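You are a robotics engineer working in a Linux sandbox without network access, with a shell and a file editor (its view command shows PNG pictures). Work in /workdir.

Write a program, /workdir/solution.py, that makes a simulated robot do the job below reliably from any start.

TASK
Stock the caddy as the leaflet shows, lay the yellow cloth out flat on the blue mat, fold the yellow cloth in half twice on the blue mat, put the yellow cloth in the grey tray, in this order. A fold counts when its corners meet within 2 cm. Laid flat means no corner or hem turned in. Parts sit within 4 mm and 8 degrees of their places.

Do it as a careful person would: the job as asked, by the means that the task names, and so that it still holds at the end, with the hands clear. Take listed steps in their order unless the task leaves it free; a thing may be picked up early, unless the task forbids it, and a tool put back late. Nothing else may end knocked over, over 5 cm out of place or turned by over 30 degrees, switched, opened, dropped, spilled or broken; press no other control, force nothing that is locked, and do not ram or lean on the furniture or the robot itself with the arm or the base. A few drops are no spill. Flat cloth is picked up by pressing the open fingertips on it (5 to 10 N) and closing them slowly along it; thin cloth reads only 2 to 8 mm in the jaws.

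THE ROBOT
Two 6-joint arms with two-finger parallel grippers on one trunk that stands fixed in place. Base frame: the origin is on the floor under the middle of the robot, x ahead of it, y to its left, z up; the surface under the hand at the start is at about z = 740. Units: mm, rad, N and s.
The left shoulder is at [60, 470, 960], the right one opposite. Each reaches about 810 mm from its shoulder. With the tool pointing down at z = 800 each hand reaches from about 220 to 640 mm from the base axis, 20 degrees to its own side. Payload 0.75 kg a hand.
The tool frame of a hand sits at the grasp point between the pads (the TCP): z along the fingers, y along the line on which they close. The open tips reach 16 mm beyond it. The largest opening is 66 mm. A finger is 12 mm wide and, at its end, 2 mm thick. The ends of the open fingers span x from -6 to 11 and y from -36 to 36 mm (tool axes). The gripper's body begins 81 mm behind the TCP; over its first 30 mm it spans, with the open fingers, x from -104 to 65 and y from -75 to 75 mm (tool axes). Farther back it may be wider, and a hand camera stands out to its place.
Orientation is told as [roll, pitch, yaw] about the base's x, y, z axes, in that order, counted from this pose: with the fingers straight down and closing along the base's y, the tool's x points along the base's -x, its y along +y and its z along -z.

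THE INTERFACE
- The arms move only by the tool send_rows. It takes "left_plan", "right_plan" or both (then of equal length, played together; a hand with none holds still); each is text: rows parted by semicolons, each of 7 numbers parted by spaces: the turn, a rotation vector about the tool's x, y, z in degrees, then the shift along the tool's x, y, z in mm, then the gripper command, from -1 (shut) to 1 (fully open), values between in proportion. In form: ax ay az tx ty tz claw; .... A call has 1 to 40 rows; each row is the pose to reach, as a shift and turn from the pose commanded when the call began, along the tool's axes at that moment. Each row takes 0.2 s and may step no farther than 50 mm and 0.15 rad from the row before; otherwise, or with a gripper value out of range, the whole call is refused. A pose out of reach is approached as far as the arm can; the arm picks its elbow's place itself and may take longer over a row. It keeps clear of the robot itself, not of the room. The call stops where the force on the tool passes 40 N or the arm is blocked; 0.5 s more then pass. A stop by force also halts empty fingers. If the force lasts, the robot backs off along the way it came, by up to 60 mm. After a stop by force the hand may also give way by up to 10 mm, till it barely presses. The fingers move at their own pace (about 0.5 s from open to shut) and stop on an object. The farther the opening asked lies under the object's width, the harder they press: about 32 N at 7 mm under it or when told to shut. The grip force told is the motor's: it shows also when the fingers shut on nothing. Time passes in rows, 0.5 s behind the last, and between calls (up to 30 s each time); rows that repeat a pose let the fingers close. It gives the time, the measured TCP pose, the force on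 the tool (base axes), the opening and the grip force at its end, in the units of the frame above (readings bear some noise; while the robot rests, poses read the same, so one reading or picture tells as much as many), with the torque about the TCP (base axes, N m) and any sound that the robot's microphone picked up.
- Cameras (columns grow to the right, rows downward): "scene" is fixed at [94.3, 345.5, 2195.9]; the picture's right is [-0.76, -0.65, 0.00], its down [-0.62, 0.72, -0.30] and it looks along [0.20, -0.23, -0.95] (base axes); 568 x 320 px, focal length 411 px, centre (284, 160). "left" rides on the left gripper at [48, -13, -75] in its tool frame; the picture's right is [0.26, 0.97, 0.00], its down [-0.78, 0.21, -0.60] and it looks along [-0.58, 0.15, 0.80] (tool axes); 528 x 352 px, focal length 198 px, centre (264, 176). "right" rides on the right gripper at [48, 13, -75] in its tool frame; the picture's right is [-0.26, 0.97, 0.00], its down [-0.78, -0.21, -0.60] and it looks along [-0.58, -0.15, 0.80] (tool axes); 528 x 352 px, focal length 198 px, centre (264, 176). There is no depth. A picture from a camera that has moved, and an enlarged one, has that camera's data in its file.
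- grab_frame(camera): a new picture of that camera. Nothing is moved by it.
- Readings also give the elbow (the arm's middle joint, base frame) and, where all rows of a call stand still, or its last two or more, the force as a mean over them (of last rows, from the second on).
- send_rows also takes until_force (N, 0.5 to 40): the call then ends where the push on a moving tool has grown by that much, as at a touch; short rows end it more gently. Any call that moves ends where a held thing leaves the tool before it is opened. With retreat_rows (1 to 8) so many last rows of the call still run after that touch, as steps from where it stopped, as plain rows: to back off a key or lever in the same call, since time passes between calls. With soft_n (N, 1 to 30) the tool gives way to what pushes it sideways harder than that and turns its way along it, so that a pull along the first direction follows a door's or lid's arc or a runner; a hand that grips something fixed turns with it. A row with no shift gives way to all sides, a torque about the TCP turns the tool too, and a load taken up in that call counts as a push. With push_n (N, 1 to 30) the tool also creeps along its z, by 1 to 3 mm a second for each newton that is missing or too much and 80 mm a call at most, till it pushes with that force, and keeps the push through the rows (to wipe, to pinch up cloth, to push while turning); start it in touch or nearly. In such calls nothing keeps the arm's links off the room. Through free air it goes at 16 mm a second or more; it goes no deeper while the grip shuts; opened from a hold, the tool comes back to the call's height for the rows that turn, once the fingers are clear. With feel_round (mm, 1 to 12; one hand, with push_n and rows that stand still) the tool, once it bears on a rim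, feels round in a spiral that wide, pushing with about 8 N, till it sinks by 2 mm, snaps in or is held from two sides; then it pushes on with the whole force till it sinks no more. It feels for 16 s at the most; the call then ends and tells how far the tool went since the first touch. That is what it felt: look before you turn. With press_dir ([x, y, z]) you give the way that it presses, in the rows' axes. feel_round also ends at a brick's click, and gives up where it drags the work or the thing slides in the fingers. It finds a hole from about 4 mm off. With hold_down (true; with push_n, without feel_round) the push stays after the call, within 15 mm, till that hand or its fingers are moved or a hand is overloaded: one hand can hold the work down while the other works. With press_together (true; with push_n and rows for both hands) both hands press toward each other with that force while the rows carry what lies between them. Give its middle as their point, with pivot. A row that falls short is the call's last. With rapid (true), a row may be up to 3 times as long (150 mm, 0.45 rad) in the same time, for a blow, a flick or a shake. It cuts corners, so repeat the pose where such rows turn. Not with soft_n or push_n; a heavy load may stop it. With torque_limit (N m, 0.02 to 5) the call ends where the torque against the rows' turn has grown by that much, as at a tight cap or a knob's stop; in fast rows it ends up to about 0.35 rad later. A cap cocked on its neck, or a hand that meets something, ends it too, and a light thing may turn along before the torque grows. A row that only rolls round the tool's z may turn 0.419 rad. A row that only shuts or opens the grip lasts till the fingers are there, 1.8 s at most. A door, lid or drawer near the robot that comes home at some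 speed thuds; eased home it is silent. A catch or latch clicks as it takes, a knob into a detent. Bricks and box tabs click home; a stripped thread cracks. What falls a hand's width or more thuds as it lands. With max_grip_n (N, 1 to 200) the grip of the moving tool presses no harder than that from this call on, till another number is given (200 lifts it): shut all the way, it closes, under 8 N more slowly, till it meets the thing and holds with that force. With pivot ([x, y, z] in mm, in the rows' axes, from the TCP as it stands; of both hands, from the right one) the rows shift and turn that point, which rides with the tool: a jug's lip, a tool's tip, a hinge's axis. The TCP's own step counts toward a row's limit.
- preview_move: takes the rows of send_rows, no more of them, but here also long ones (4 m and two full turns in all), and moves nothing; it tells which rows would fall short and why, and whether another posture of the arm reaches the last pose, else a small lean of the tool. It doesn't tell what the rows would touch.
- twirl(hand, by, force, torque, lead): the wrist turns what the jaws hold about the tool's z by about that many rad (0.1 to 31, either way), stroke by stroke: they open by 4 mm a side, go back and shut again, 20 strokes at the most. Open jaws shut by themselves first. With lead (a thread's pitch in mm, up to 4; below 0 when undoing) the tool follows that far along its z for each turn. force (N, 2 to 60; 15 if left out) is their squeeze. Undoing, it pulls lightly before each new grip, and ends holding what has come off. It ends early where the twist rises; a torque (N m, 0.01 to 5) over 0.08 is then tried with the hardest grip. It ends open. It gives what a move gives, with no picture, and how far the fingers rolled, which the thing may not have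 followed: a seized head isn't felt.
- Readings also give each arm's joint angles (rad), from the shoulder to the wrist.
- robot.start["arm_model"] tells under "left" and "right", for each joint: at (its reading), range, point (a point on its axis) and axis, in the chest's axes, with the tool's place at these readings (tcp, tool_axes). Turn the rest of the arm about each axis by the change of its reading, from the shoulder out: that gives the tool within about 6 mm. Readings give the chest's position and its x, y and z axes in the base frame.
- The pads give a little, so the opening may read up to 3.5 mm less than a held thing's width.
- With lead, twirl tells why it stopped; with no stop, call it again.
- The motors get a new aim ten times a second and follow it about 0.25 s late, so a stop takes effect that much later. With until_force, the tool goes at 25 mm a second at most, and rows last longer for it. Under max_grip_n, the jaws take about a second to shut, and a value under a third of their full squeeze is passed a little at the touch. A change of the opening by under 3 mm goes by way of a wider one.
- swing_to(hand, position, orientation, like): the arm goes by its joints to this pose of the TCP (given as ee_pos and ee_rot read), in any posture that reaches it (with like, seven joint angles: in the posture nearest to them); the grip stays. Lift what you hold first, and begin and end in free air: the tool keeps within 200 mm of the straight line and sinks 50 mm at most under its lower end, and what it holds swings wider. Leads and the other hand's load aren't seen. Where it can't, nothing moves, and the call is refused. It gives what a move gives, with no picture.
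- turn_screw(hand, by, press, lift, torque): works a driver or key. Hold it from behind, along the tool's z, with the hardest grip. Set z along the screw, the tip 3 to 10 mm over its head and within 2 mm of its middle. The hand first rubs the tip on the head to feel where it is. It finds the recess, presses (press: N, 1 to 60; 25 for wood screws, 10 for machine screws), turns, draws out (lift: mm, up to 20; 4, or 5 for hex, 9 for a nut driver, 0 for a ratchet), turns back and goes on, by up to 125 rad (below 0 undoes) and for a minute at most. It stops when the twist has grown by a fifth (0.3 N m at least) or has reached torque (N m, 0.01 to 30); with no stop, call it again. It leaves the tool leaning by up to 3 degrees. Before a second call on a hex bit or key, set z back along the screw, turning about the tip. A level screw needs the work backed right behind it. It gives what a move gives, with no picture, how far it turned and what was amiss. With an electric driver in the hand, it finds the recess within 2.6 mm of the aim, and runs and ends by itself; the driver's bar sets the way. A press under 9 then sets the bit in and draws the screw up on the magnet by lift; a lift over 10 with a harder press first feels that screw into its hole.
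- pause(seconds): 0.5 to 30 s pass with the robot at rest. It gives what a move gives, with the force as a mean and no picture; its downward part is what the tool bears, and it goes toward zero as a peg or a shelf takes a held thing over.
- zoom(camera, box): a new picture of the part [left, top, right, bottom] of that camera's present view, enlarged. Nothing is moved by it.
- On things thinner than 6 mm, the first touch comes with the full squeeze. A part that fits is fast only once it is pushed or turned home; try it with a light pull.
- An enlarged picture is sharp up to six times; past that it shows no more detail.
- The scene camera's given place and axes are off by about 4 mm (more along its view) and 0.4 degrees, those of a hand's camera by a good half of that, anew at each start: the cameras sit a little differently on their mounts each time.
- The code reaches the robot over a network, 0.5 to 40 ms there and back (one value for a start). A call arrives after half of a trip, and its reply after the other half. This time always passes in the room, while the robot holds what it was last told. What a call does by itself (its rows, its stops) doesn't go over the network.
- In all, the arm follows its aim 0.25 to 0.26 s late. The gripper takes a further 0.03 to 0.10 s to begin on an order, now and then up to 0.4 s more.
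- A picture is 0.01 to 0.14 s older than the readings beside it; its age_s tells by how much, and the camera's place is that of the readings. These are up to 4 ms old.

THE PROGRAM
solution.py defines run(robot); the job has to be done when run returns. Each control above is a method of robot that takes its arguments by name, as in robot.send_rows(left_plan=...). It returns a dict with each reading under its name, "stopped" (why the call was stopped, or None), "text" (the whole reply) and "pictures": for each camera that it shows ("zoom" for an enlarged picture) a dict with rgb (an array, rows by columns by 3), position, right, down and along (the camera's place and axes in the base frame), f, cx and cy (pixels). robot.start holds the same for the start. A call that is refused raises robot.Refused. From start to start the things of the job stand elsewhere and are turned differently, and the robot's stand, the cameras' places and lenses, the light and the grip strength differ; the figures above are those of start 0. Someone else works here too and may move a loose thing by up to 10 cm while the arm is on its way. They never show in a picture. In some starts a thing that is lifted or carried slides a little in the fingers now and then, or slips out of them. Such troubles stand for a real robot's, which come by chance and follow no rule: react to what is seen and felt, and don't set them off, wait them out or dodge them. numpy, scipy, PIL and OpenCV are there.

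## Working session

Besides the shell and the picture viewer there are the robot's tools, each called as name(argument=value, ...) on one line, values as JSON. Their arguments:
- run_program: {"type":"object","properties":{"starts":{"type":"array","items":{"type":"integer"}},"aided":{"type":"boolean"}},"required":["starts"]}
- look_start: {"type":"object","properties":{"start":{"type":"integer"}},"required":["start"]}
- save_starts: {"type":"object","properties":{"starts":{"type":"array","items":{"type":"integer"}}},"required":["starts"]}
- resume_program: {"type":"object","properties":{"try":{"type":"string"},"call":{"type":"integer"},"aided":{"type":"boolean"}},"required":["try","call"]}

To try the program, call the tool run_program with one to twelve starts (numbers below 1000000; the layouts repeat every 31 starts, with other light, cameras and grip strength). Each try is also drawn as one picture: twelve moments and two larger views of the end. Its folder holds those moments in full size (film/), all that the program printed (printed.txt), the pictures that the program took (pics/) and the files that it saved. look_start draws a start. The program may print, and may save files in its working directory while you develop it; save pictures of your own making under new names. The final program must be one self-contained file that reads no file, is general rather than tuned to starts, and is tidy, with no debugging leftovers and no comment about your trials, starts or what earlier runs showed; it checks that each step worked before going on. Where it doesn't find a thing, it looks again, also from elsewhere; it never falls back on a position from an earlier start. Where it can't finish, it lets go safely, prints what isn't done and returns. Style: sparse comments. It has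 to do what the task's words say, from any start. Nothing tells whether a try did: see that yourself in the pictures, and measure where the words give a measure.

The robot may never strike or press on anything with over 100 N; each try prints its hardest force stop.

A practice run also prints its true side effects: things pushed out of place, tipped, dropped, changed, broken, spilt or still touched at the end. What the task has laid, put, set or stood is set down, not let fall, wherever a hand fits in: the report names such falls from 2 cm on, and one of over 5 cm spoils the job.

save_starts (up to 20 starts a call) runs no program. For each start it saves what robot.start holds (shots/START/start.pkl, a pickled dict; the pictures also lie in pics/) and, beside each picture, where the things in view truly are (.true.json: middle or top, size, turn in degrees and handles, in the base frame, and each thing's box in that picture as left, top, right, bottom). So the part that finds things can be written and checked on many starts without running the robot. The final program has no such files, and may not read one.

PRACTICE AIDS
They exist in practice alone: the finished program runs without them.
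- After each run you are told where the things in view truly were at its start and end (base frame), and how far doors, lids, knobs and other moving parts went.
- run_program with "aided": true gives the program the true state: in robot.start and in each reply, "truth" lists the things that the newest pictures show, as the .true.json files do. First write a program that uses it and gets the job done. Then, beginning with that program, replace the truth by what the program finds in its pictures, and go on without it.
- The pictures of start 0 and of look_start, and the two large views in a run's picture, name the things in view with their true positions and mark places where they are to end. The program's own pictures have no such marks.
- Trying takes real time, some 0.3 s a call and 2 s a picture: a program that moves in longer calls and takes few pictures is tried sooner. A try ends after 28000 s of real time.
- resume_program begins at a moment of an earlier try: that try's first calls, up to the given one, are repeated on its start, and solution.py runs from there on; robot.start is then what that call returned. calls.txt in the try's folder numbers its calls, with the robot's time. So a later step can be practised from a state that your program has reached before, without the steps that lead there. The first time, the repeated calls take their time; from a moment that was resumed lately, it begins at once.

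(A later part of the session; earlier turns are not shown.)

View /workdir/v/a.png

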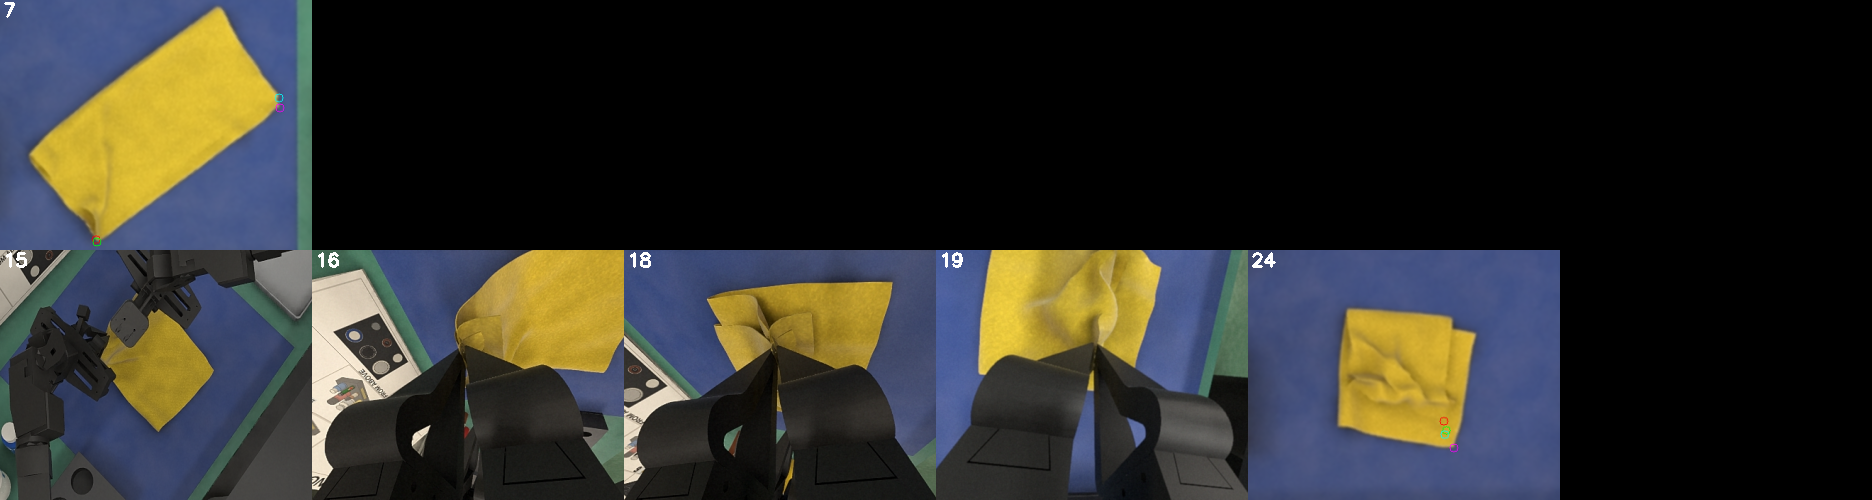

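```bash
cd /workdir && cat build.sh && wc -l src/*.py && cat src/core.py
```

```text
#!/bin/bash
cd /workdir; cat src/core.py src/vision.py src/job.py $(ls src/stock.py src/cloth.py 2>/dev/null | sort -r) src/logger.py src/$1.py > solution.py; python3 -m py_compile solution.py; date
  409 src/cloth.py
  362 src/core.py
   27 src/core0.py
   20 src/exp1.py
   18 src/exp2.py
    6 src/exp3.py
   17 src/exp4.py
   16 src/exp5.py
   10 src/exp6.py
   45 src/exp7.py
   23 src/exp8.py
   33 src/exp9.py
   33 src/expl.py
  113 src/job.py
   77 src/logger.py
  212 src/stock.py
  505 src/vision.py
 1926 total
"""Stock the cleaning caddy, then spread, fold and tray the yellow cloth."""
import functools
import itertools

import cv2
import numpy as np
from scipy.optimize import least_squares
from scipy.spatial import cKDTree
from scipy.spatial.transform import Rotation

HANDS = ('left', 'right')
UP = np.array([0., 0., 1.])
TABLE = 740.
MAT_TOP = TABLE + 2
OPEN = 66.
TIP = 16.


class Failed(Exception):
    pass


# ---------------------------------------------------------------- geometry

def norm(v):
    return np.linalg.norm(v, axis=-1)


def unit(v):
    v = np.asarray(v, float)
    return v / (norm(v)[..., None] + 1e-12)


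def at(xy, z):
    return np.array([xy[0], xy[1], z], float)


def heading(v):
    return np.arctan2(v[1], v[0])


def toward(angle):
    return np.array([np.cos(angle), np.sin(angle)])


def perp(v):
    return np.array([-v[1], v[0]])


def wrap(angle, period=2 * np.pi):
    return (angle + period / 2) % period - period / 2


def rot(x, y=None, z=None):
    return cv2.Rodrigues(np.array(x if y is None else [x, y, z], float))[0]


def rotvec(R):
    return Rotation.from_matrix(R).as_rotvec()


def pose(p=(0, 0, 0), R=np.eye(3)):
    T = np.eye(4)
    T[:3, :3], T[:3, 3] = R, p
    return T


def nudge(x):
    return pose(x[:3], rot(x[3:6]))


def inv(T):
    return pose(-T[:3, :3].T @ T[:3, 3], T[:3, :3].T)


def apply(T, X):
    return np.asarray(X, float) @ T[:3, :3].T + T[:3, 3]


def shifted(T, d):
    return pose(T[:3, 3] + d, T[:3, :3])


def drawn_back(T, distance):
    return shifted(T, -distance * T[:3, 2])


def blend(A, B, t):
    turn = rotvec(A[:3, :3].T @ B[:3, :3])
    return pose(A[:3, 3] + t * (B[:3, 3] - A[:3, 3]), A[:3, :3] @ rot(t * turn))


def resampled(poses, count):
    places = np.arange(1, count) * (len(poses) - 1) / count
    return [blend(poses[int(t)], poses[int(t) + 1], t % 1) for t in places] + poses[-1:]


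def leaning(p, yaw, lean):
    """Tool at p, its jaws closing level and across yaw, its fingers leaning toward yaw."""
    return pose(p, rot(0, 0, yaw) @ rot(0, -lean, 0) @ DOWN)


def tips(T):
    return T[:3, 3] + TIP * T[:3, 2]


def camera_pose(picture):
    axes = np.array([picture['right'], picture['down'], picture['along']]).T
    return pose(picture['position'], Rotation.from_matrix(axes).as_matrix())


# ---------------------------------------------------------------- arms

UPPER = np.array([59.55, 0., 300.])
FORE = 300.
WRIST = 199.8
FLANGE = np.array([[0., 0., 1.], [0., 1., 0.], [-1., 0., 0.]])
DOWN = np.diag([-1., 1., -1.])
REACH = 590.
FRICTION = np.array([.002, .011, .008, .001, .003, .001])


def block(low, high, counts):
    """Points through a solid between two rectangles, each given as (z, x0, x1, y0, y1)."""
    u, v, w = (g.ravel() for g in np.meshgrid(*[np.linspace(0, 1, n) for n in counts]))
    z, x0, x1, y0, y1 = np.outer(low, 1 - w) + np.outer(high, w)
    return np.c_[x0 + u * (x1 - x0), y0 + v * (y1 - y0), z]


@functools.lru_cache(None)
def hand_shape(side, gap):
    """Convex pieces of a hand in its tool frame; the first two are the fingers' ends."""
    g, cam = gap / 2, -13 if side == 'left' else 13
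    end = block((TIP, -6, 6, g, g + 2), (-45, -29, 29, g + 5, g + 27), (4, 2, 7))
    root = block((-45, -29, 29, g + 5, g + 27), (-72, -24, 24, g + 5, g + 28), (4, 2, 3))
    return [end, end * [1, -1, 1], root, root * [1, -1, 1],
            block((-72, -22, 22, -75, 75), (-97, -22, 22, -75, 75), (4, 11, 2)),
            block((-73, 22, 66, cam - 11, cam + 11), (-96, 22, 66, cam - 11, cam + 11), (4, 3, 2)),
            block((-103, -105, -28, -24, 24), (-148, -105, -28, -24, 24), (6, 4, 3)),
            block((-97, -30, 30, -28, 28), (-225, -30, 30, -32, 32), (3, 3, 6))]


class Arm:
    """Kinematics of one arm, as its motors read it and as it truly stands."""

    def __init__(self, side, model, chest):
        self.side = side
        self.shoulder = np.array(model['point'][1]) + np.round(chest)
        self.limits = np.delete(np.array(model['range']), 2, 0)
        self.error = np.zeros(21)
        self.mount = None
        self.read = self.aim = self.goal = None
        self.gap = self.opening = OPEN
        self.way = np.zeros(6)
        self.trim = np.zeros(6)

    def elbow(self, q):
        return self.shoulder + rot(0, 0, q[0]) @ rot(0, q[1], 0) @ UPPER

    def forward(self, q):
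        R = rot(0, 0, q[0]) @ rot(0, q[1], 0)
        p = self.shoulder + R @ UPPER
        R = R @ rot(0, q[2] - np.pi / 2, 0) @ rot(q[3], 0, 0)
        p = p + R[:, 0] * FORE
        R = R @ rot(0, q[4], 0) @ rot(q[5], 0, 0)
        return pose(p + R[:, 0] * WRIST, R @ FLANGE)

    def joints(self, T):
        w = T[:3, 3] - WRIST * T[:3, 2] - self.shoulder
        upper = norm(UPPER)
        d = np.clip(norm(w), 50, upper + FORE - 1)
        slope = np.arctan2(norm(w[:2]), w[2])
        a = slope - np.arccos((upper ** 2 + d * d - FORE ** 2) / (2 * upper * d))
        b = slope + np.arccos((FORE ** 2 + d * d - upper ** 2) / (2 * FORE * d))
        a -= np.arctan2(UPPER[0], UPPER[2])
        M = (rot(0, 0, heading(w)) @ rot(0, b - np.pi / 2, 0)).T @ T[:3, :3] @ FLANGE.T
        return np.array([heading(w), a, b - a, np.arctan2(M[1, 0], -M[2, 0]),
                         np.arccos(np.clip(M[0, 0], -1, 1)), np.arctan2(M[0, 1], M[0, 2])])

    def reaches(self, T, spare=0.):
        q = self.joints(T)
        return (norm(T[:3, 3] - WRIST * T[:3, 2] - self.shoulder) < REACH + 3 - spare
                and q[4] > .15 and abs(q[3]) < 1.9
                and (q > self.limits[:, 0] + .15).all() and (q < self.limits[:, 1] - .15).all())

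    def true_pose(self, q, error=None):
        e = self.error if error is None else error
        base = pose(self.shoulder) @ nudge(e[6:12]) @ pose(-self.shoulder)
        bend = e[12:15] * np.sin([q[1] + .2, q[1] + q[2], q[1] + q[2] + q[4]])
        return base @ self.forward(q + e[:6] + [0, bend[0], bend[1], 0, bend[2], 0])

    def camera_on_tool(self, error=None):
        e = self.error if error is None else error
        return self.mount @ nudge(e[15:21])

    def joints_for(self, T):
        guess = T
        for _ in range(4):
            q = self.joints(guess)
            guess = self.forward(q) @ inv(self.true_pose(q)) @ T
        return self.joints(guess)

    @property
    def q(self):
        return self.joints(self.read)

    @property
    def tool(self):
        return self.true_pose(self.q)

    def shape(self, T, gap, links=4):
        """Convex pieces of the hand and of so many links behind it, in the base frame."""
        q = self.joints(T)
        pieces = [apply(T, piece) for piece in hand_shape(self.side, round(gap))]
        chain = [T[:3, 3] - WRIST * T[:3, 2], self.elbow(q),
                 self.shoulder + rot(0, 0, q[0]) @ rot(0, q[1], 0) @ (UPPER * UP),
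                 self.shoulder, at(self.shoulder, TABLE + 60)]
        for a, b, r in zip(chain, chain[1:], (32, 45, 35, 75)[:links]):
            along, across = unit(b - a), at(perp(toward(q[0])), 0)
            frame = pose(a, np.c_[np.cross(across, along), across, along])
            pieces.append(apply(frame, block((-20, -r, r, -r - 14, r + 14),
                                             (norm(b - a) + 20, -r, r, -r - 14, r + 14), (2, 3, 7))))
        return pieces

    def lead(self, q, way):
        """How far the motors must aim past q to beat gravity and friction."""
        out = np.sin(q[1] + .2)
        sag = np.array([0, -.007 - .016 * out, -.008 * np.sin(q[1] + q[2]), 0, 0, 0])
        return sag + way * FRICTION * [1, .5 + out, 1, 1, 1, 1] + self.trim

    def bearing(self, p):
        return heading(np.asarray(p)[:2] - self.shoulder[:2])

    def pointing(self, p, yaw=None, lean=0., length=WRIST):
        """Tool at p, fingers down, leaning outward by at least `lean` and as far as reach needs."""
        b = self.bearing(p)
        R = rot(0, 0, b if yaw is None else yaw) @ DOWN
        axis = at(-perp(toward(b)), 0)
        while lean < 1.2 and norm(p - length * (rot(lean * axis) @ R)[:, 2] - self.shoulder) > REACH:
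            lean += .01
        return pose(p, rot(lean * axis) @ R)

    def tips_at(self, p, yaw=None, lean=0.):
        """As pointing, for the point between the fingertips."""
        T = self.pointing(p, yaw, lean, WRIST + TIP)
        return shifted(T, -TIP * T[:3, 2])

    def route(self, A, B):
        """A straight way from A to B on which the wrist stays within its range."""
        qa, qb = self.joints(A), self.joints(B)
        n = int(max(norm(B[:3, 3] - A[:3, 3]) / 40, abs(qb - qa).max() / .22)) + 1
        return [self.within_reach(pose(blend(A, B, t)[:3, 3], self.forward(qa + t * (qb - qa))[:3, :3]))
                for t in np.arange(1, n) / n] + [B]

    def within_reach(self, T):
        w = T[:3, 3] - WRIST * T[:3, 2] - self.shoulder
        return shifted(T, -unit(w * [1, 1, 0]) * max(0, norm(w) - REACH))


class Body:
    """The robot's controls in terms of true tool poses."""

    def __init__(self, robot):
        self.robot = robot
        start = robot.start
        self.arms = {h: Arm(h, start['arm_model'][h], start['chest position']) for h in HANDS}
        self.left, self.right = self.arms['left'], self.arms['right']
        self.take(start)
        for arm in self.arms.values():
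            arm.aim = arm.goal = arm.read
            arm.mount = inv(arm.read) @ camera_pose(start['pictures'][arm.side])

    def take(self, reply):
        self.reply = reply
        for h, arm in self.arms.items():
            R = Rotation.from_euler('xyz', reply[h + '_ee_rot']).as_matrix() @ DOWN
            arm.read = pose(reply[h + '_ee_pos'], R)
            arm.gap = reply[h + '_finger_gap']
            arm.force = np.array(reply.get(h + '_mean force', reply[h + '_contact_force']))

    def swing(self, arm, T):
        q = arm.joints_for(T)
        arm.way = np.sign(q - arm.q)
        arm.trim[:] = 0
        aim = arm.forward(q + arm.lead(q, arm.way))
        sign = -1 if arm.side == 'left' else 1
        self.take(self.robot.swing_to(
            hand=arm.side, position=aim[:3, 3].tolist(),
            orientation=Rotation.from_matrix(aim[:3, :3] @ DOWN).as_euler('xyz').tolist(),
            like=np.insert(q * [sign, 1, 1, sign, 1, sign], 2, 0).tolist()))
        arm.aim, arm.goal = aim, T

    def play(self, rows, **options):
        """rows: for each arm a list of (aimed pose, opening). True if all of them ran."""
        count = len(next(iter(rows.values())))
        for first in range(0, count, 40):
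            plans = {}
            for arm, steps in rows.items():
                lines = []
                for T, opening in steps[first:first + 40]:
                    D = inv(arm.aim) @ T
                    numbers = [*np.degrees(rotvec(D[:3, :3])), *D[:3, 3], 2 * opening / OPEN - 1]
                    lines.append(' '.join('%.3f' % v for v in numbers))
                plans[arm.side + '_plan'] = '; '.join(lines)
            self.take(self.robot.send_rows(**plans, **options))
            for arm, steps in rows.items():
                arm.aim, arm.opening = steps[first:first + 40][-1]
            if self.reply['stopped'] or 'out of reach' in self.reply['text']:
                for arm in rows:
                    arm.aim, arm.goal = arm.read, arm.tool
                return False
        return True

    def follow(self, paths, speed=150., opening=None, rest=0, **options):
        """Lead the arms together through their lists of poses."""
        count = max(len(path) for path in paths.values())
        paths = {arm: resampled([arm.goal, *path], count) for arm, path in paths.items()}
        rows = {arm: [] for arm in paths}
        last = {arm: (arm.goal, arm.q) for arm in paths}
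        for k in range(count):
            moves = [inv(last[arm][0]) @ path[k] for arm, path in paths.items()]
            n = max(max(norm(D[:3, 3]) / (.2 * speed), norm(rotvec(D[:3, :3])) / .12) for D in moves)
            n = max(1, int(np.ceil(n)))
            for arm, path in paths.items():
                begin, before = last[arm]
                for i in range(1, n + 1):
                    q = arm.joints_for(blend(begin, path[k], i / n))
                    arm.way = np.clip(arm.way + (q - before) / .003, -1, 1)
                    rows[arm].append(arm.forward(q + arm.lead(q, arm.way)))
                    before = q
                last[arm] = path[k], before
        rows = self.within_limits(rows)
        for arm, aims in rows.items():
            arm.goal = paths[arm][-1]
            rows[arm] = [(T, arm.opening if opening is None else opening) for T in aims + aims[-1:] * rest]
        return self.play(rows, **options)

    @staticmethod
    def within_limits(rows):
        fine = {arm: [arm.aim] for arm in rows}
        for aims in zip(*rows.values()):
            steps = [inv(fine[arm][-1]) @ T for arm, T in zip(rows, aims)]
            n = 1 + int(max(max(norm(D[:3, 3]) / 49, norm(rotvec(D[:3, :3])) / .145) for D in steps))
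            for arm, T in zip(rows, aims):
                begin = fine[arm][-1]
                fine[arm] += [blend(begin, T, i / n) for i in range(1, n + 1)]
        return {arm: aims[1:] for arm, aims in fine.items()}

    def move(self, arm, *poses, **options):
        return self.follow({arm: poses}, **options)

    def correct(self, *arms, share=1.):
        """From now on, make up for what these arms, free in the air, miss their goals by."""
        for arm in arms:
            arm.trim = np.clip(arm.trim + share * (arm.joints_for(arm.goal) - arm.q), -.04, .04)

    def jaws(self, arms, opening, steps=1, sink=0.):
        """Open or shut in even steps; rows that also move the hand keep an even pace."""
        shares = np.arange(1, steps + 1) / steps
        return self.play({arm: [(shifted(arm.aim, -sink * t * UP), arm.opening + t * (opening - arm.opening))
                                for t in [*shares, 1]] for arm in arms})
```

```bash
cd /workdir && cat src/cloth.py
```

```text
# ---------------------------------------------------------------- the cloth

SIDE = 280.
PRESS = 11.
DIAGONALS = np.array([[1., 1.], [-1., 1.], [-1., -1.], [1., -1.]])


def turned(points, angle):
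    return np.asarray(points, float) @ rot(0, 0, angle)[:2, :2].T


def plan_view(view, middle, half):
    """The bench points of a millimetre grid, and where the view shows them."""
    steps = np.arange(-half, half)
    xy = np.stack(np.meshgrid(steps, steps), -1) + np.round(middle)
    return xy, view.project(np.dstack([xy, np.full(xy.shape[:2], MAT_TOP + 3)]))


class Shape:
    """The cloth's outline on the bench, anticlockwise, a point each millimetre."""

    def __init__(self, view, middle, half):
        xy, uv = plan_view(view, middle, half)
        classes, self.origin = view.read(view.classes, uv), xy[0, 0]
        self.rgb = view.read(view.rgb, uv)  # DEV
        mask = np.uint8((classes == YELLOW) & (xy[..., 0] > PLINTH[0] - 40))
        mask = cv2.morphologyEx(mask, cv2.MORPH_CLOSE, np.ones((3, 3), np.uint8))
        contours = cv2.findContours(mask, cv2.RETR_EXTERNAL, cv2.CHAIN_APPROX_NONE)[0]
        contour = max(contours, key=cv2.contourArea, default=None)
        self.area = 0 if contour is None else cv2.contourArea(contour)
        self.whole = False
        if self.area < 5000:
            return
        self.mask = cv2.fillPoly(0 * mask, [contour], 1)
        u, v = contour[::-1, 0].T
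        unseen = cv2.dilate(np.pad(np.uint8(classes == 0)[1:-1, 1:-1], 1, constant_values=1), np.ones((7, 7), np.uint8))
        self.whole = unseen[v, u].sum() < 4
        points = np.mean([np.roll(np.c_[u, v], k, 0) for k in range(-2, 3)], 0) + self.origin
        run = np.r_[0, np.cumsum(norm(np.diff(points, axis=0)))]
        self.points = np.array([np.interp(np.arange(run[-1]), run, c) for c in points.T]).T
        middle, _, angle = cv2.minAreaRect(np.float32(self.points))
        self.middle, self.angle = np.array(middle), wrap(np.radians(angle), np.pi / 2)
        self.ends = (self.points @ turned(DIAGONALS, self.angle).T).argmax(0)
        self.quad = self.points[self.ends]
        self.sides = norm(np.roll(self.quad, -1, 0) - self.quad)

    def point(self, i):
        return self.points[np.asarray(i) % len(self.points)]

    def covers(self, xy):
        u, v = np.moveaxis(np.clip(np.int32(xy - self.origin), 0, len(self.mask) - 1), -1, 0)
        return self.mask[v, u] > 0

    def inward(self, i):
        return perp(unit(self.point(i + 22) - self.point(i - 22)))

    def angles(self, span):
        """The inner angle at each point in degrees, between the points that far before and after it."""
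        after, before = (np.roll(self.points, k, 0) - self.points for k in (-span, span))
        return np.degrees(heading(before.T) - heading(after.T)) % 360

    def vertices(self):
        angles = (self.angles(12) + self.angles(25)) / 2
        least = np.min([np.roll(angles, k) for k in range(-15, 16)], 0)
        return np.flatnonzero((angles == least) & (angles < 145))

    def is_flat(self):
        return (self.area > (.97 * SIDE) ** 2 and self.sides.min() > .94 * SIDE
                and self.angles(14)[self.ends].max() < 116)

    def hem_likeness(self, i, j):
        """How much the outline from i on to j looks like one whole hem between two corners."""
        chord = self.point(j) - self.point(i)
        between = self.point(np.arange(i, j if j > i else j + len(self.points))) - self.point(i)
        bulge = (between @ -perp(unit(chord))).max()
        short = SIDE - 8 - norm(chord)
        angles = self.angles(25)[[i, j]]
        corners = .3 + .7 * np.exp(-((angles - 90) / np.where(angles > 90, 22, 45)) ** 2)
        return np.exp(-(short / (45 if short > 0 else 18)) ** 2 - (bulge / 30) ** 2) * corners.prod()


class Grip:
    """Where and how wide the fingertips take a point of the outline."""

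    def __init__(self, shape, i, extra=0.):
        angle = shape.angles(25)[i % len(shape.points)]
        self.shape, self.inward = shape, shape.inward(i)
        self.xy = shape.point(i) + (np.interp(angle, [45, 80, 105, 130], [19, 12, 12, 16]) + extra) * self.inward
        self.opening = min(OPEN, np.interp(angle, [100, 130], [38, 58]) + 2 * extra)


class Handler(Worker):
    """Pinches, carries and lays cloth."""

    def __init__(self, body, world):
        super().__init__(body, world)
        self.arms = [body.left, body.right]

    def travel_both(self, poses, **options):
        for arm in poses:
            arm.trim *= .5
        ways = {arm: self.way_to(arm, T) for arm, T in poses.items()}
        return self.body.follow(ways, **{'speed': 230., **options})

    def see(self, middle=None, half=290):
        """The cloth's shape, with both arms out of the scene camera's way."""
        middle = self.world.mat.xy if middle is None else middle
        for turn, wider in ((.1, 0), (.6, 120), (-.5, 300), (1.1, 420)):
            aside = {arm: arm.shoulder[:2] + 300 * toward(np.sign(arm.shoulder[1]) * turn) for arm in self.arms}
            self.travel_both({arm: arm.pointing(at(xy, HIGH - 40)) for arm, xy in aside.items()})
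            view = self.world.zoom('scene', at(middle, TABLE) + ring(12) * (half + wider))
            shape = Shape(view, middle, half + wider)
            show(self, shape)  # DEV
            if shape.whole:
                return shape
        if shape.area < 5000:
            raise Failed('the yellow cloth was not found')
        return shape

    @staticmethod
    def apart(poses, gap):
        a, b = (np.vstack(arm.shape(T, gap, 1)) for arm, T in poses.items())
        return cKDTree(a).query(b, distance_upper_bound=60)[0].min()

    def pinch_options(self, arm, grip):
        """Poses with both fingertips on the bench that close across the grip, cheapest first."""
        options, bearing = [], arm.bearing(grip.xy)
        for side, off, lean in itertools.product((0, np.pi), np.arange(-1.2, 1.21, .15), np.arange(-.8, .81, .1)):
            spin = wrap(heading(grip.inward) + side + off - bearing)
            T = leaning(at(grip.xy, self.world.ground(grip.xy)), bearing + spin, lean)
            T = shifted(drawn_back(T, TIP), 6 * abs(np.sin(lean)) * UP)
            if abs(spin) < 2.3 and arm.reaches(T) and arm.joints(T)[4] > .4 and self.room(arm, T, grip.opening) > 5:
                options.append((T, 4 * abs(off) + 14 * off ** 2 + abs(spin) + 3 * abs(lean) + 10 * lean ** 2))
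        return sorted(options, key=lambda o: o[1])

    def plan_pinch(self, grips):
        """The cheapest way to take the grips, as {arm: (grip, pose)}, with the hands clear of each other."""
        if len(grips) == 1:
            choices = [(cost, {arm: (grips[0], T)}) for arm in self.arms for T, cost in self.pinch_options(arm, grips[0])[:1]]
            return min(choices, key=lambda c: c[0], default=(0, None))[1]
        best, plan = np.inf, None
        for pair in (grips, grips[::-1]):
            chord = unit(pair[0].xy - pair[1].xy)
            options = [self.pinch_options(arm, grip) for arm, grip in zip(self.arms, pair)] if chord[1] > -.3 else [[]]
            if not all(options):
                continue
            left, right = ([cKDTree(np.vstack(arm.shape(T, grip.opening, 1))) for T, _ in own]
                           for arm, grip, own in zip(self.arms, pair, options))
            costs = np.add.outer(*([cost for _, cost in own] for own in options))
            for i, j in zip(*np.unravel_index(costs.argsort(None)[:6000], costs.shape)):
                if costs[i, j] < best and not left[i].count_neighbors(right[j], 26):
                    best, plan = costs[i, j], {arm: (grip, own[k][0]) for arm, grip, own, k in zip(self.arms, pair, options, (i, j))}
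        if plan: note('plan', best, [(a.side, g.xy.round().tolist(), int(np.degrees(wrap(heading(T[:, 1]) - heading(perp(g.inward)), np.pi))), int(np.degrees(np.arccos(-T[2, 2] * .99999))), int(g.opening)) for a, (g, T) in plan.items()])  # DEV
        return plan

    def unmoved(self, arm, grip):
        """Whether the hand's camera shows the cloth where the scene camera did."""
        view = self.world.look(arm.side)
        xy, uv = plan_view(view, grip.xy, 70)
        classes = view.read(view.classes, uv)
        wrong = np.uint8(np.where(grip.shape.covers(xy), classes & GROUND > 0, classes == YELLOW))
        note('unmoved', cv2.distanceTransform(wrong, cv2.DIST_L2, 3).max())
        return cv2.distanceTransform(np.pad(wrong, 1), cv2.DIST_L2, 3).max() < 8

    def pinch(self, plan, checked=True):
        """Press the open fingertips on the cloth and close them slowly. True if every hand caught it."""
        body, opening = self.body, max(grip.opening for grip, _ in plan.values())

        def above(height):
            return {arm: [drawn_back(T, height) if height > 0 else shifted(T, height * UP)] for arm, (_, T) in plan.items()}

        self.travel_both({arm: way[0] for arm, way in above(55).items()}, opening=OPEN)
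        if checked and not all(self.unmoved(arm, grip) for arm, (grip, _) in plan.items()):
            return False
        body.follow(above(28), speed=80, opening=opening)
        body.correct(*plan)
        body.follow(above(-2), speed=60, rest=1)
        for _ in range(2):
            short = {arm: np.clip((PRESS - arm.force[2]) / 2, 0, 3) for arm in plan}
            if max(short.values()) > .7:
                body.play({arm: [(shifted(arm.aim, -d * UP), opening)] * 2 for arm, d in short.items()})
        for arm in plan: note('press', arm.side, tips(arm.tool) - tips(plan[arm][1]), arm.force, arm.tool[2, 3] - arm.goal[2, 3])  # DEV
        body.jaws(plan, 0, 8, sink=.5)
        body.follow(above(22), speed=80)
        note('pinched', [arm.gap for arm in plan])
        if not self.holding(plan):
            body.follow(above(6), speed=80)
            self.release(plan)
            return False
        return True

    @staticmethod
    def holding(arms):
        return all(arm.gap > .5 for arm in arms)

    def release(self, arms):
        self.body.jaws(arms, 40, 3, sink=-1.)
        self.body.follow({arm: [drawn_back(arm.goal, 50)] for arm in arms}, speed=110)

    def steer(self, paths, turn):
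        """Poses along the fingertips' paths that turn by `turn` in all and lean as reach and room need."""
        def posed(p, attitude):
            R = rot(*attitude[1:], 0) @ rot(0, 0, attitude[0]) @ DOWN
            return drawn_back(pose(p, R), TIP)

        def strain(arm, attitude):
            T = posed(paths[arm][k], attitude)
            q, others = arm.joints(T), {**poses, arm: T}
            excess = [(norm(drawn_back(T, WRIST)[:3, 3] - arm.shoulder) - REACH + 8) / 2, 20 * (.5 - q[4]),
                      20 * (q[4] - 1.9), 20 * (abs(q[3]) - 1.3), 20 * (abs(q[5]) - 2.6), (22 - self.room(arm, T, 20)) / 3,
                      (35 - self.apart(others, 20)) / 4 if len(paths) > 1 else 0]
            return (np.square(np.maximum(excess, 0)).sum() + 3 * (attitude[0] - wanted[arm]) ** 2
                    + 4 * norm(attitude[1:]) ** 2 + 8 * norm(attitude - before[arm]) ** 2)

        attitudes, ways = {}, {arm: [] for arm in paths}
        for arm in paths:
            lean = unit(np.cross(-UP, arm.goal[:3, 2])) * np.arccos(np.clip(-arm.goal[2, 2], -1, 1))
            attitudes[arm] = np.array([heading(rot(-lean) @ arm.goal[:3, 1]) - np.pi / 2, *lean[:2]])
        wanted, count = {arm: a[0] for arm, a in attitudes.items()}, len(next(iter(paths.values())))
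        for k in range(count):
            for arm, step in zip(paths, np.resize(turn, 2) / count):
                wanted[arm], attitudes[arm] = wanted[arm] + step, attitudes[arm] + [step, 0, 0]
            before = dict(attitudes)
            poses = {arm: posed(paths[arm][k], attitudes[arm]) for arm in paths}
            for step, arm in itertools.product((.24, .16, .1, .06, .03), paths):
                attitudes[arm] = min(attitudes[arm] + step * np.r_[np.zeros((1, 3)), np.eye(3), -np.eye(3)],
                                     key=lambda attitude: strain(arm, attitude))
                poses[arm] = posed(paths[arm][k], attitudes[arm])
            for arm in paths:
                ways[arm].append(arm.within_reach(poses[arm]))
        note('steer room', [int(min(self.room(a, T, 20) for T in w)) for a, w in ways.items()], 'apart', min(self.apart(dict(zip(ways, Ts)), 20) for Ts in zip(*ways.values())) if len(ways) > 1 else '', 'short', [int(max(norm(tips(T) - p) for T, p in zip(w, paths[a]))) for a, w in ways.items()], 'end', [np.degrees(a - [wanted[arm], 0, 0]).astype(int).tolist() for arm, a in attitudes.items()])
        return ways

    def lead(self, paths, turn=0., **options):
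        """Lead the fingertips through these points. False if the cloth got away."""
        done = self.body.follow(self.steer(paths, turn), **options)
        if not done: note('STOPPED', self.body.reply['stopped'], self.body.reply['text'][:150])  # DEV
        return done and self.holding(paths)

    def hoist(self, goals, turn):
        """Raise the cloth, and turn it as it goes, till the fingertips are at their goals."""
        now = {arm: tips(arm.goal) for arm in goals}
        begin, end = np.mean(list(now.values()), 0), np.mean(list(goals.values()), 0)
        shares = np.arange(1, 8) / 7
        return self.lead({arm: [begin + (end - begin) * [t ** 2, t ** 2, min(1, 1.25 * t)]
                                + rot(0, 0, turn * t ** 1.5) @ (p - begin) for t in shares]
                          for arm, p in now.items()}, turn, speed=200, rest=1)

    def stretch(self, most):
        """Part the hands until the cloth between them is taut; how far apart they then are."""
        left, right = (tips(arm.goal) for arm in self.arms)
        middle, along, span, lags = (left + right) / 2, unit(left - right), norm(left - right), []
        while span < most and self.holding(self.arms):
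            span = min(span + 14, most)
            self.lead({arm: [middle + s * along * span / 2] for arm, s in zip(self.arms, (1, -1))}, speed=60)
            lags.append(span - norm(np.subtract(*(tips(arm.tool) for arm in self.arms))))
            if lags[-1] > min(*lags, 2) + 9:
                break
        note('stretch', span, np.array(lags))
        return norm(np.subtract(*(tips(arm.tool) for arm in self.arms))) - 5

    def lay(self, ends, way, length, drag=50., floor=MAT_TOP):
        """Trail the hanging cloth along `way`, sinking till the fingertips lie at their ends."""
        track = [(-length - drag, length + 15), (-length + 15, length - 35), (-.6 * length, .63 * length),
                 (-.45 * length, .46 * length), (-.3 * length, .3 * length), (-.12 * length, .11 * length), (0, 8)]
        return self.lead({arm: [at(end + s * way, floor + z) for s, z in track] for arm, end in ends.items()}, speed=140)

    def put_down(self, arms):
        """Bring whatever the hands still hold down to the mat, and let go."""
        middle = self.world.mat.xy
        for arm in sorted(arms, key=lambda a: a.gap):
            p = tips(arm.goal)
            if p[2] > MAT_TOP + 30:
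                note('PUT DOWN', arm.side, arm.gap)
                if self.holding([arm]) and not (len(arms) > 1 and all(a.opening == 0 and a.gap > .5 for a in arms)):
                    way = unit(arm.shoulder[:2] * [0, 1] - middle * [0, 1] + [-300, 0]) * [-1, .4]
                    self.hoist({arm: at(middle - 110 * way, MAT_TOP + 390)}, 0) and self.lay({arm: middle + 170 * way}, way, 330)
                self.release([arm])
                self.travel(arm, arm.pointing(at(arm.shoulder[:2] + [300, 0], HIGH)))
        if any(arm.opening == 0 for arm in arms):
            self.release([arm for arm in arms if arm.opening == 0])


class Folder(Handler):
    def __init__(self, body, world):
        super().__init__(body, world)
        self.centre, self.angle = self.place_for(SIDE)
        self.held, self.misses = [], 0

    def place_for(self, span):
        """The middle and turn of the best place for cloth of this width: on the mat, near, clear of the caddy."""
        world, mat = self.world, self.world.mat

        def cost(place):
            middle, angle = place
            X = outline(np.array([SIDE, span]) / 2, 45)[0] @ rot(0, 0, angle).T + at(middle, MAT_TOP + 25)
            over = mat.distance(apply(inv(mat.pose), X * [1, 1, 0])).max()
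            near = world.caddy.distance(apply(inv(world.caddy.pose), X)).min()
            return ((3 if span <= SIDE else .2) * max(0, over + 14) + max(0, 90 - near) ** 2 / 50
                    + .3 * middle[0] + .2 * abs(middle[1]) + 60 * abs(angle))

        steps = np.arange(-100, 61, 10)
        return min(((mat.xy + [x, y], a) for x in steps[5:] for y in steps for a in np.arange(-.2, .21, .1)), key=cost)

    def trail(self, plan):
        """Lift the cloth by one point and lay it out on the mat behind that point."""
        (arm,), length = plan, 1.33 * SIDE
        way = unit([.45, -1]) if arm is self.body.right else unit([1, .25])
        end = self.centre + way * (length - 135 if arm is self.body.right else 185)
        turn = np.clip(wrap(heading(-way) - heading(plan[arm][0].inward)), -1.5, 1.5)
        if self.hoist({arm: at(end - way * (length + 30), MAT_TOP + length + 30)}, turn):
            self.lay({arm: end}, way, length, 30)
        self.held = [end]

    def spread(self, plan, most):
        """Lift the cloth by two points, draw it taut and lay it on the mat toward the robot."""
        chord = np.subtract(*(grip.xy for grip, _ in plan.values()))
        centre, angle = self.place_for(max(SIDE, min(most, norm(chord) + 40)))
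        way, along = -toward(angle), perp(toward(angle))
        top = at(centre - way * 110, MAT_TOP + SIDE + 50)
        if self.hoist(dict.fromkeys(plan, top), wrap(heading(along) - heading(chord))):
            span = self.stretch(most)
            length = np.interp(span, [150, 250, 370], [SIDE + 30, SIDE - 5, .78 * SIDE])
            ends = {arm: centre + way * (SIDE / 2 - 32) + s * along * span / 2 for arm, s in zip(self.arms, (1, -1))}
            self.held = list(ends.values())
            if self.holding(plan):
                self.lay(ends, way, length)

    def pairs(self, shape, doubt):
        """Pairs of outline points worth lifting, the most promising first, and whether they look like a hem."""
        rated = []
        for i, j in itertools.permutations(shape.vertices(), 2):
            fresh = np.prod([.7 if any(norm(shape.point(k) - p) < 60 for p in self.held) else 1 for k in (i, j)])
            hem, span = shape.hem_likeness(i, j), norm(shape.point(i) - shape.point(j))
            if shape.area > .38 * SIDE ** 2 and not doubt:
                rated.append((hem * fresh, i, j, True))
            if i < j and span > 150:
                rated.append((.12 * span / 400 * (fresh if len(self.held) > 1 else 1) ** .3, i, j, False))
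        note('pairs', [(round(r[0], 2), int(norm(shape.point(r[1]) - shape.point(r[2]))), r[3]) for r in sorted(rated, reverse=True)[:3]])
        return [r[1:] for r in sorted(rated, reverse=True)[:5]]

    def lies_well(self, shape):
        mat = self.world.mat
        over = mat.distance(apply(inv(mat.pose), np.c_[shape.quad, np.zeros(4)])).max()
        note('lies', over, np.degrees(shape.angle - self.angle), shape.sides, shape.angles(14)[shape.ends], shape.middle - self.centre)
        return over < 8 and abs(shape.angle) < .4

    def flatten(self):
        best, stuck = 0, 0
        for _ in range(20):
            shape = self.see() if self.held else self.see(self.world.mat.xy + [100, -200], 380)
            if self.lies_well(shape) and shape.is_flat():
                return shape
            stuck = 0 if shape.area > 1.08 * best or shape.area > .75 * SIDE ** 2 else stuck + (not self.misses)
            best = max(best, shape.area) if stuck < 3 else 0
            extra, plan = min(5 * self.misses, 12), None
            for i, j, hem in self.pairs(shape, stuck == 2)[self.misses // 2:] if stuck < 3 else []:
                plan = self.plan_pinch([Grip(shape, i, extra), Grip(shape, j, extra)])
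                if plan:
                    break
            else:
                merit = norm(shape.points - shape.middle) - shape.angles(25)
                for i in np.roll(sorted(shape.vertices(), key=lambda k: -merit[k]), -(self.misses // 2)):
                    plan = plan or self.plan_pinch([Grip(shape, i, extra + 3)])
            if not plan:
                raise Failed('the hands cannot get at the cloth')
            if not self.pinch(plan, checked=not self.misses):
                self.misses += 1
                continue
            self.misses = 0
            if len(plan) == 1:
                self.trail(plan)
            else:
                self.spread(plan, SIDE - 8 if hem and shape.area > .7 * SIDE ** 2 else 1.35 * SIDE)
            self.put_down(plan)
        raise Failed('the cloth could not be laid flat')

    def fold(self, shape, moves, extra, short):
        """Lay two corners of the outline on two others. False if they were not caught."""
        grips = [Grip(shape, shape.ends[a], extra) for a, _ in moves]
        plan = self.plan_pinch(grips)
        if not plan or not self.pinch(plan):
            return False
        paths = {}
        for arm, (grip, _) in plan.items():
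            goal = Grip(shape, shape.ends[moves[grips.index(grip)][1]], extra).xy
            goal = goal - short * unit(goal - grip.xy)
            paths[arm] = [at(grip.xy + t * (goal - grip.xy), MAT_TOP + 12 + .38 * norm(goal - grip.xy) * np.sin(np.pi * t))
                          for t in np.arange(1, 11) / 10]
        self.lead(paths, speed=110, rest=1)
        for arm in plan: note('fold end', tips(arm.tool) - paths[arm][-1])  # DEV
        self.put_down(plan)
        return True

    def into_tray(self, shape, corner, extra):
        arm, tray = self.body.right, self.world.tray
        grip = Grip(shape, shape.ends[corner], extra)
        options = self.pinch_options(arm, grip)
        if not options or not self.pinch({arm: (grip, options[0][0])}):
            return False
        way = unit(max(turned(DIAGONALS, tray.yaw), key=lambda d: -d @ grip.inward))
        length = (shape.points @ grip.inward).max() - grip.xy @ grip.inward
        end = tray.xy + way * norm(grip.xy - shape.middle)
        if self.hoist({arm: at(end - way * (length + 10), TABLE + length + 60)}, wrap(heading(-way) - heading(grip.inward))):
            self.lay({arm: end}, way, length, 10, TABLE + 6)
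        self.put_down([arm])
        return True
```

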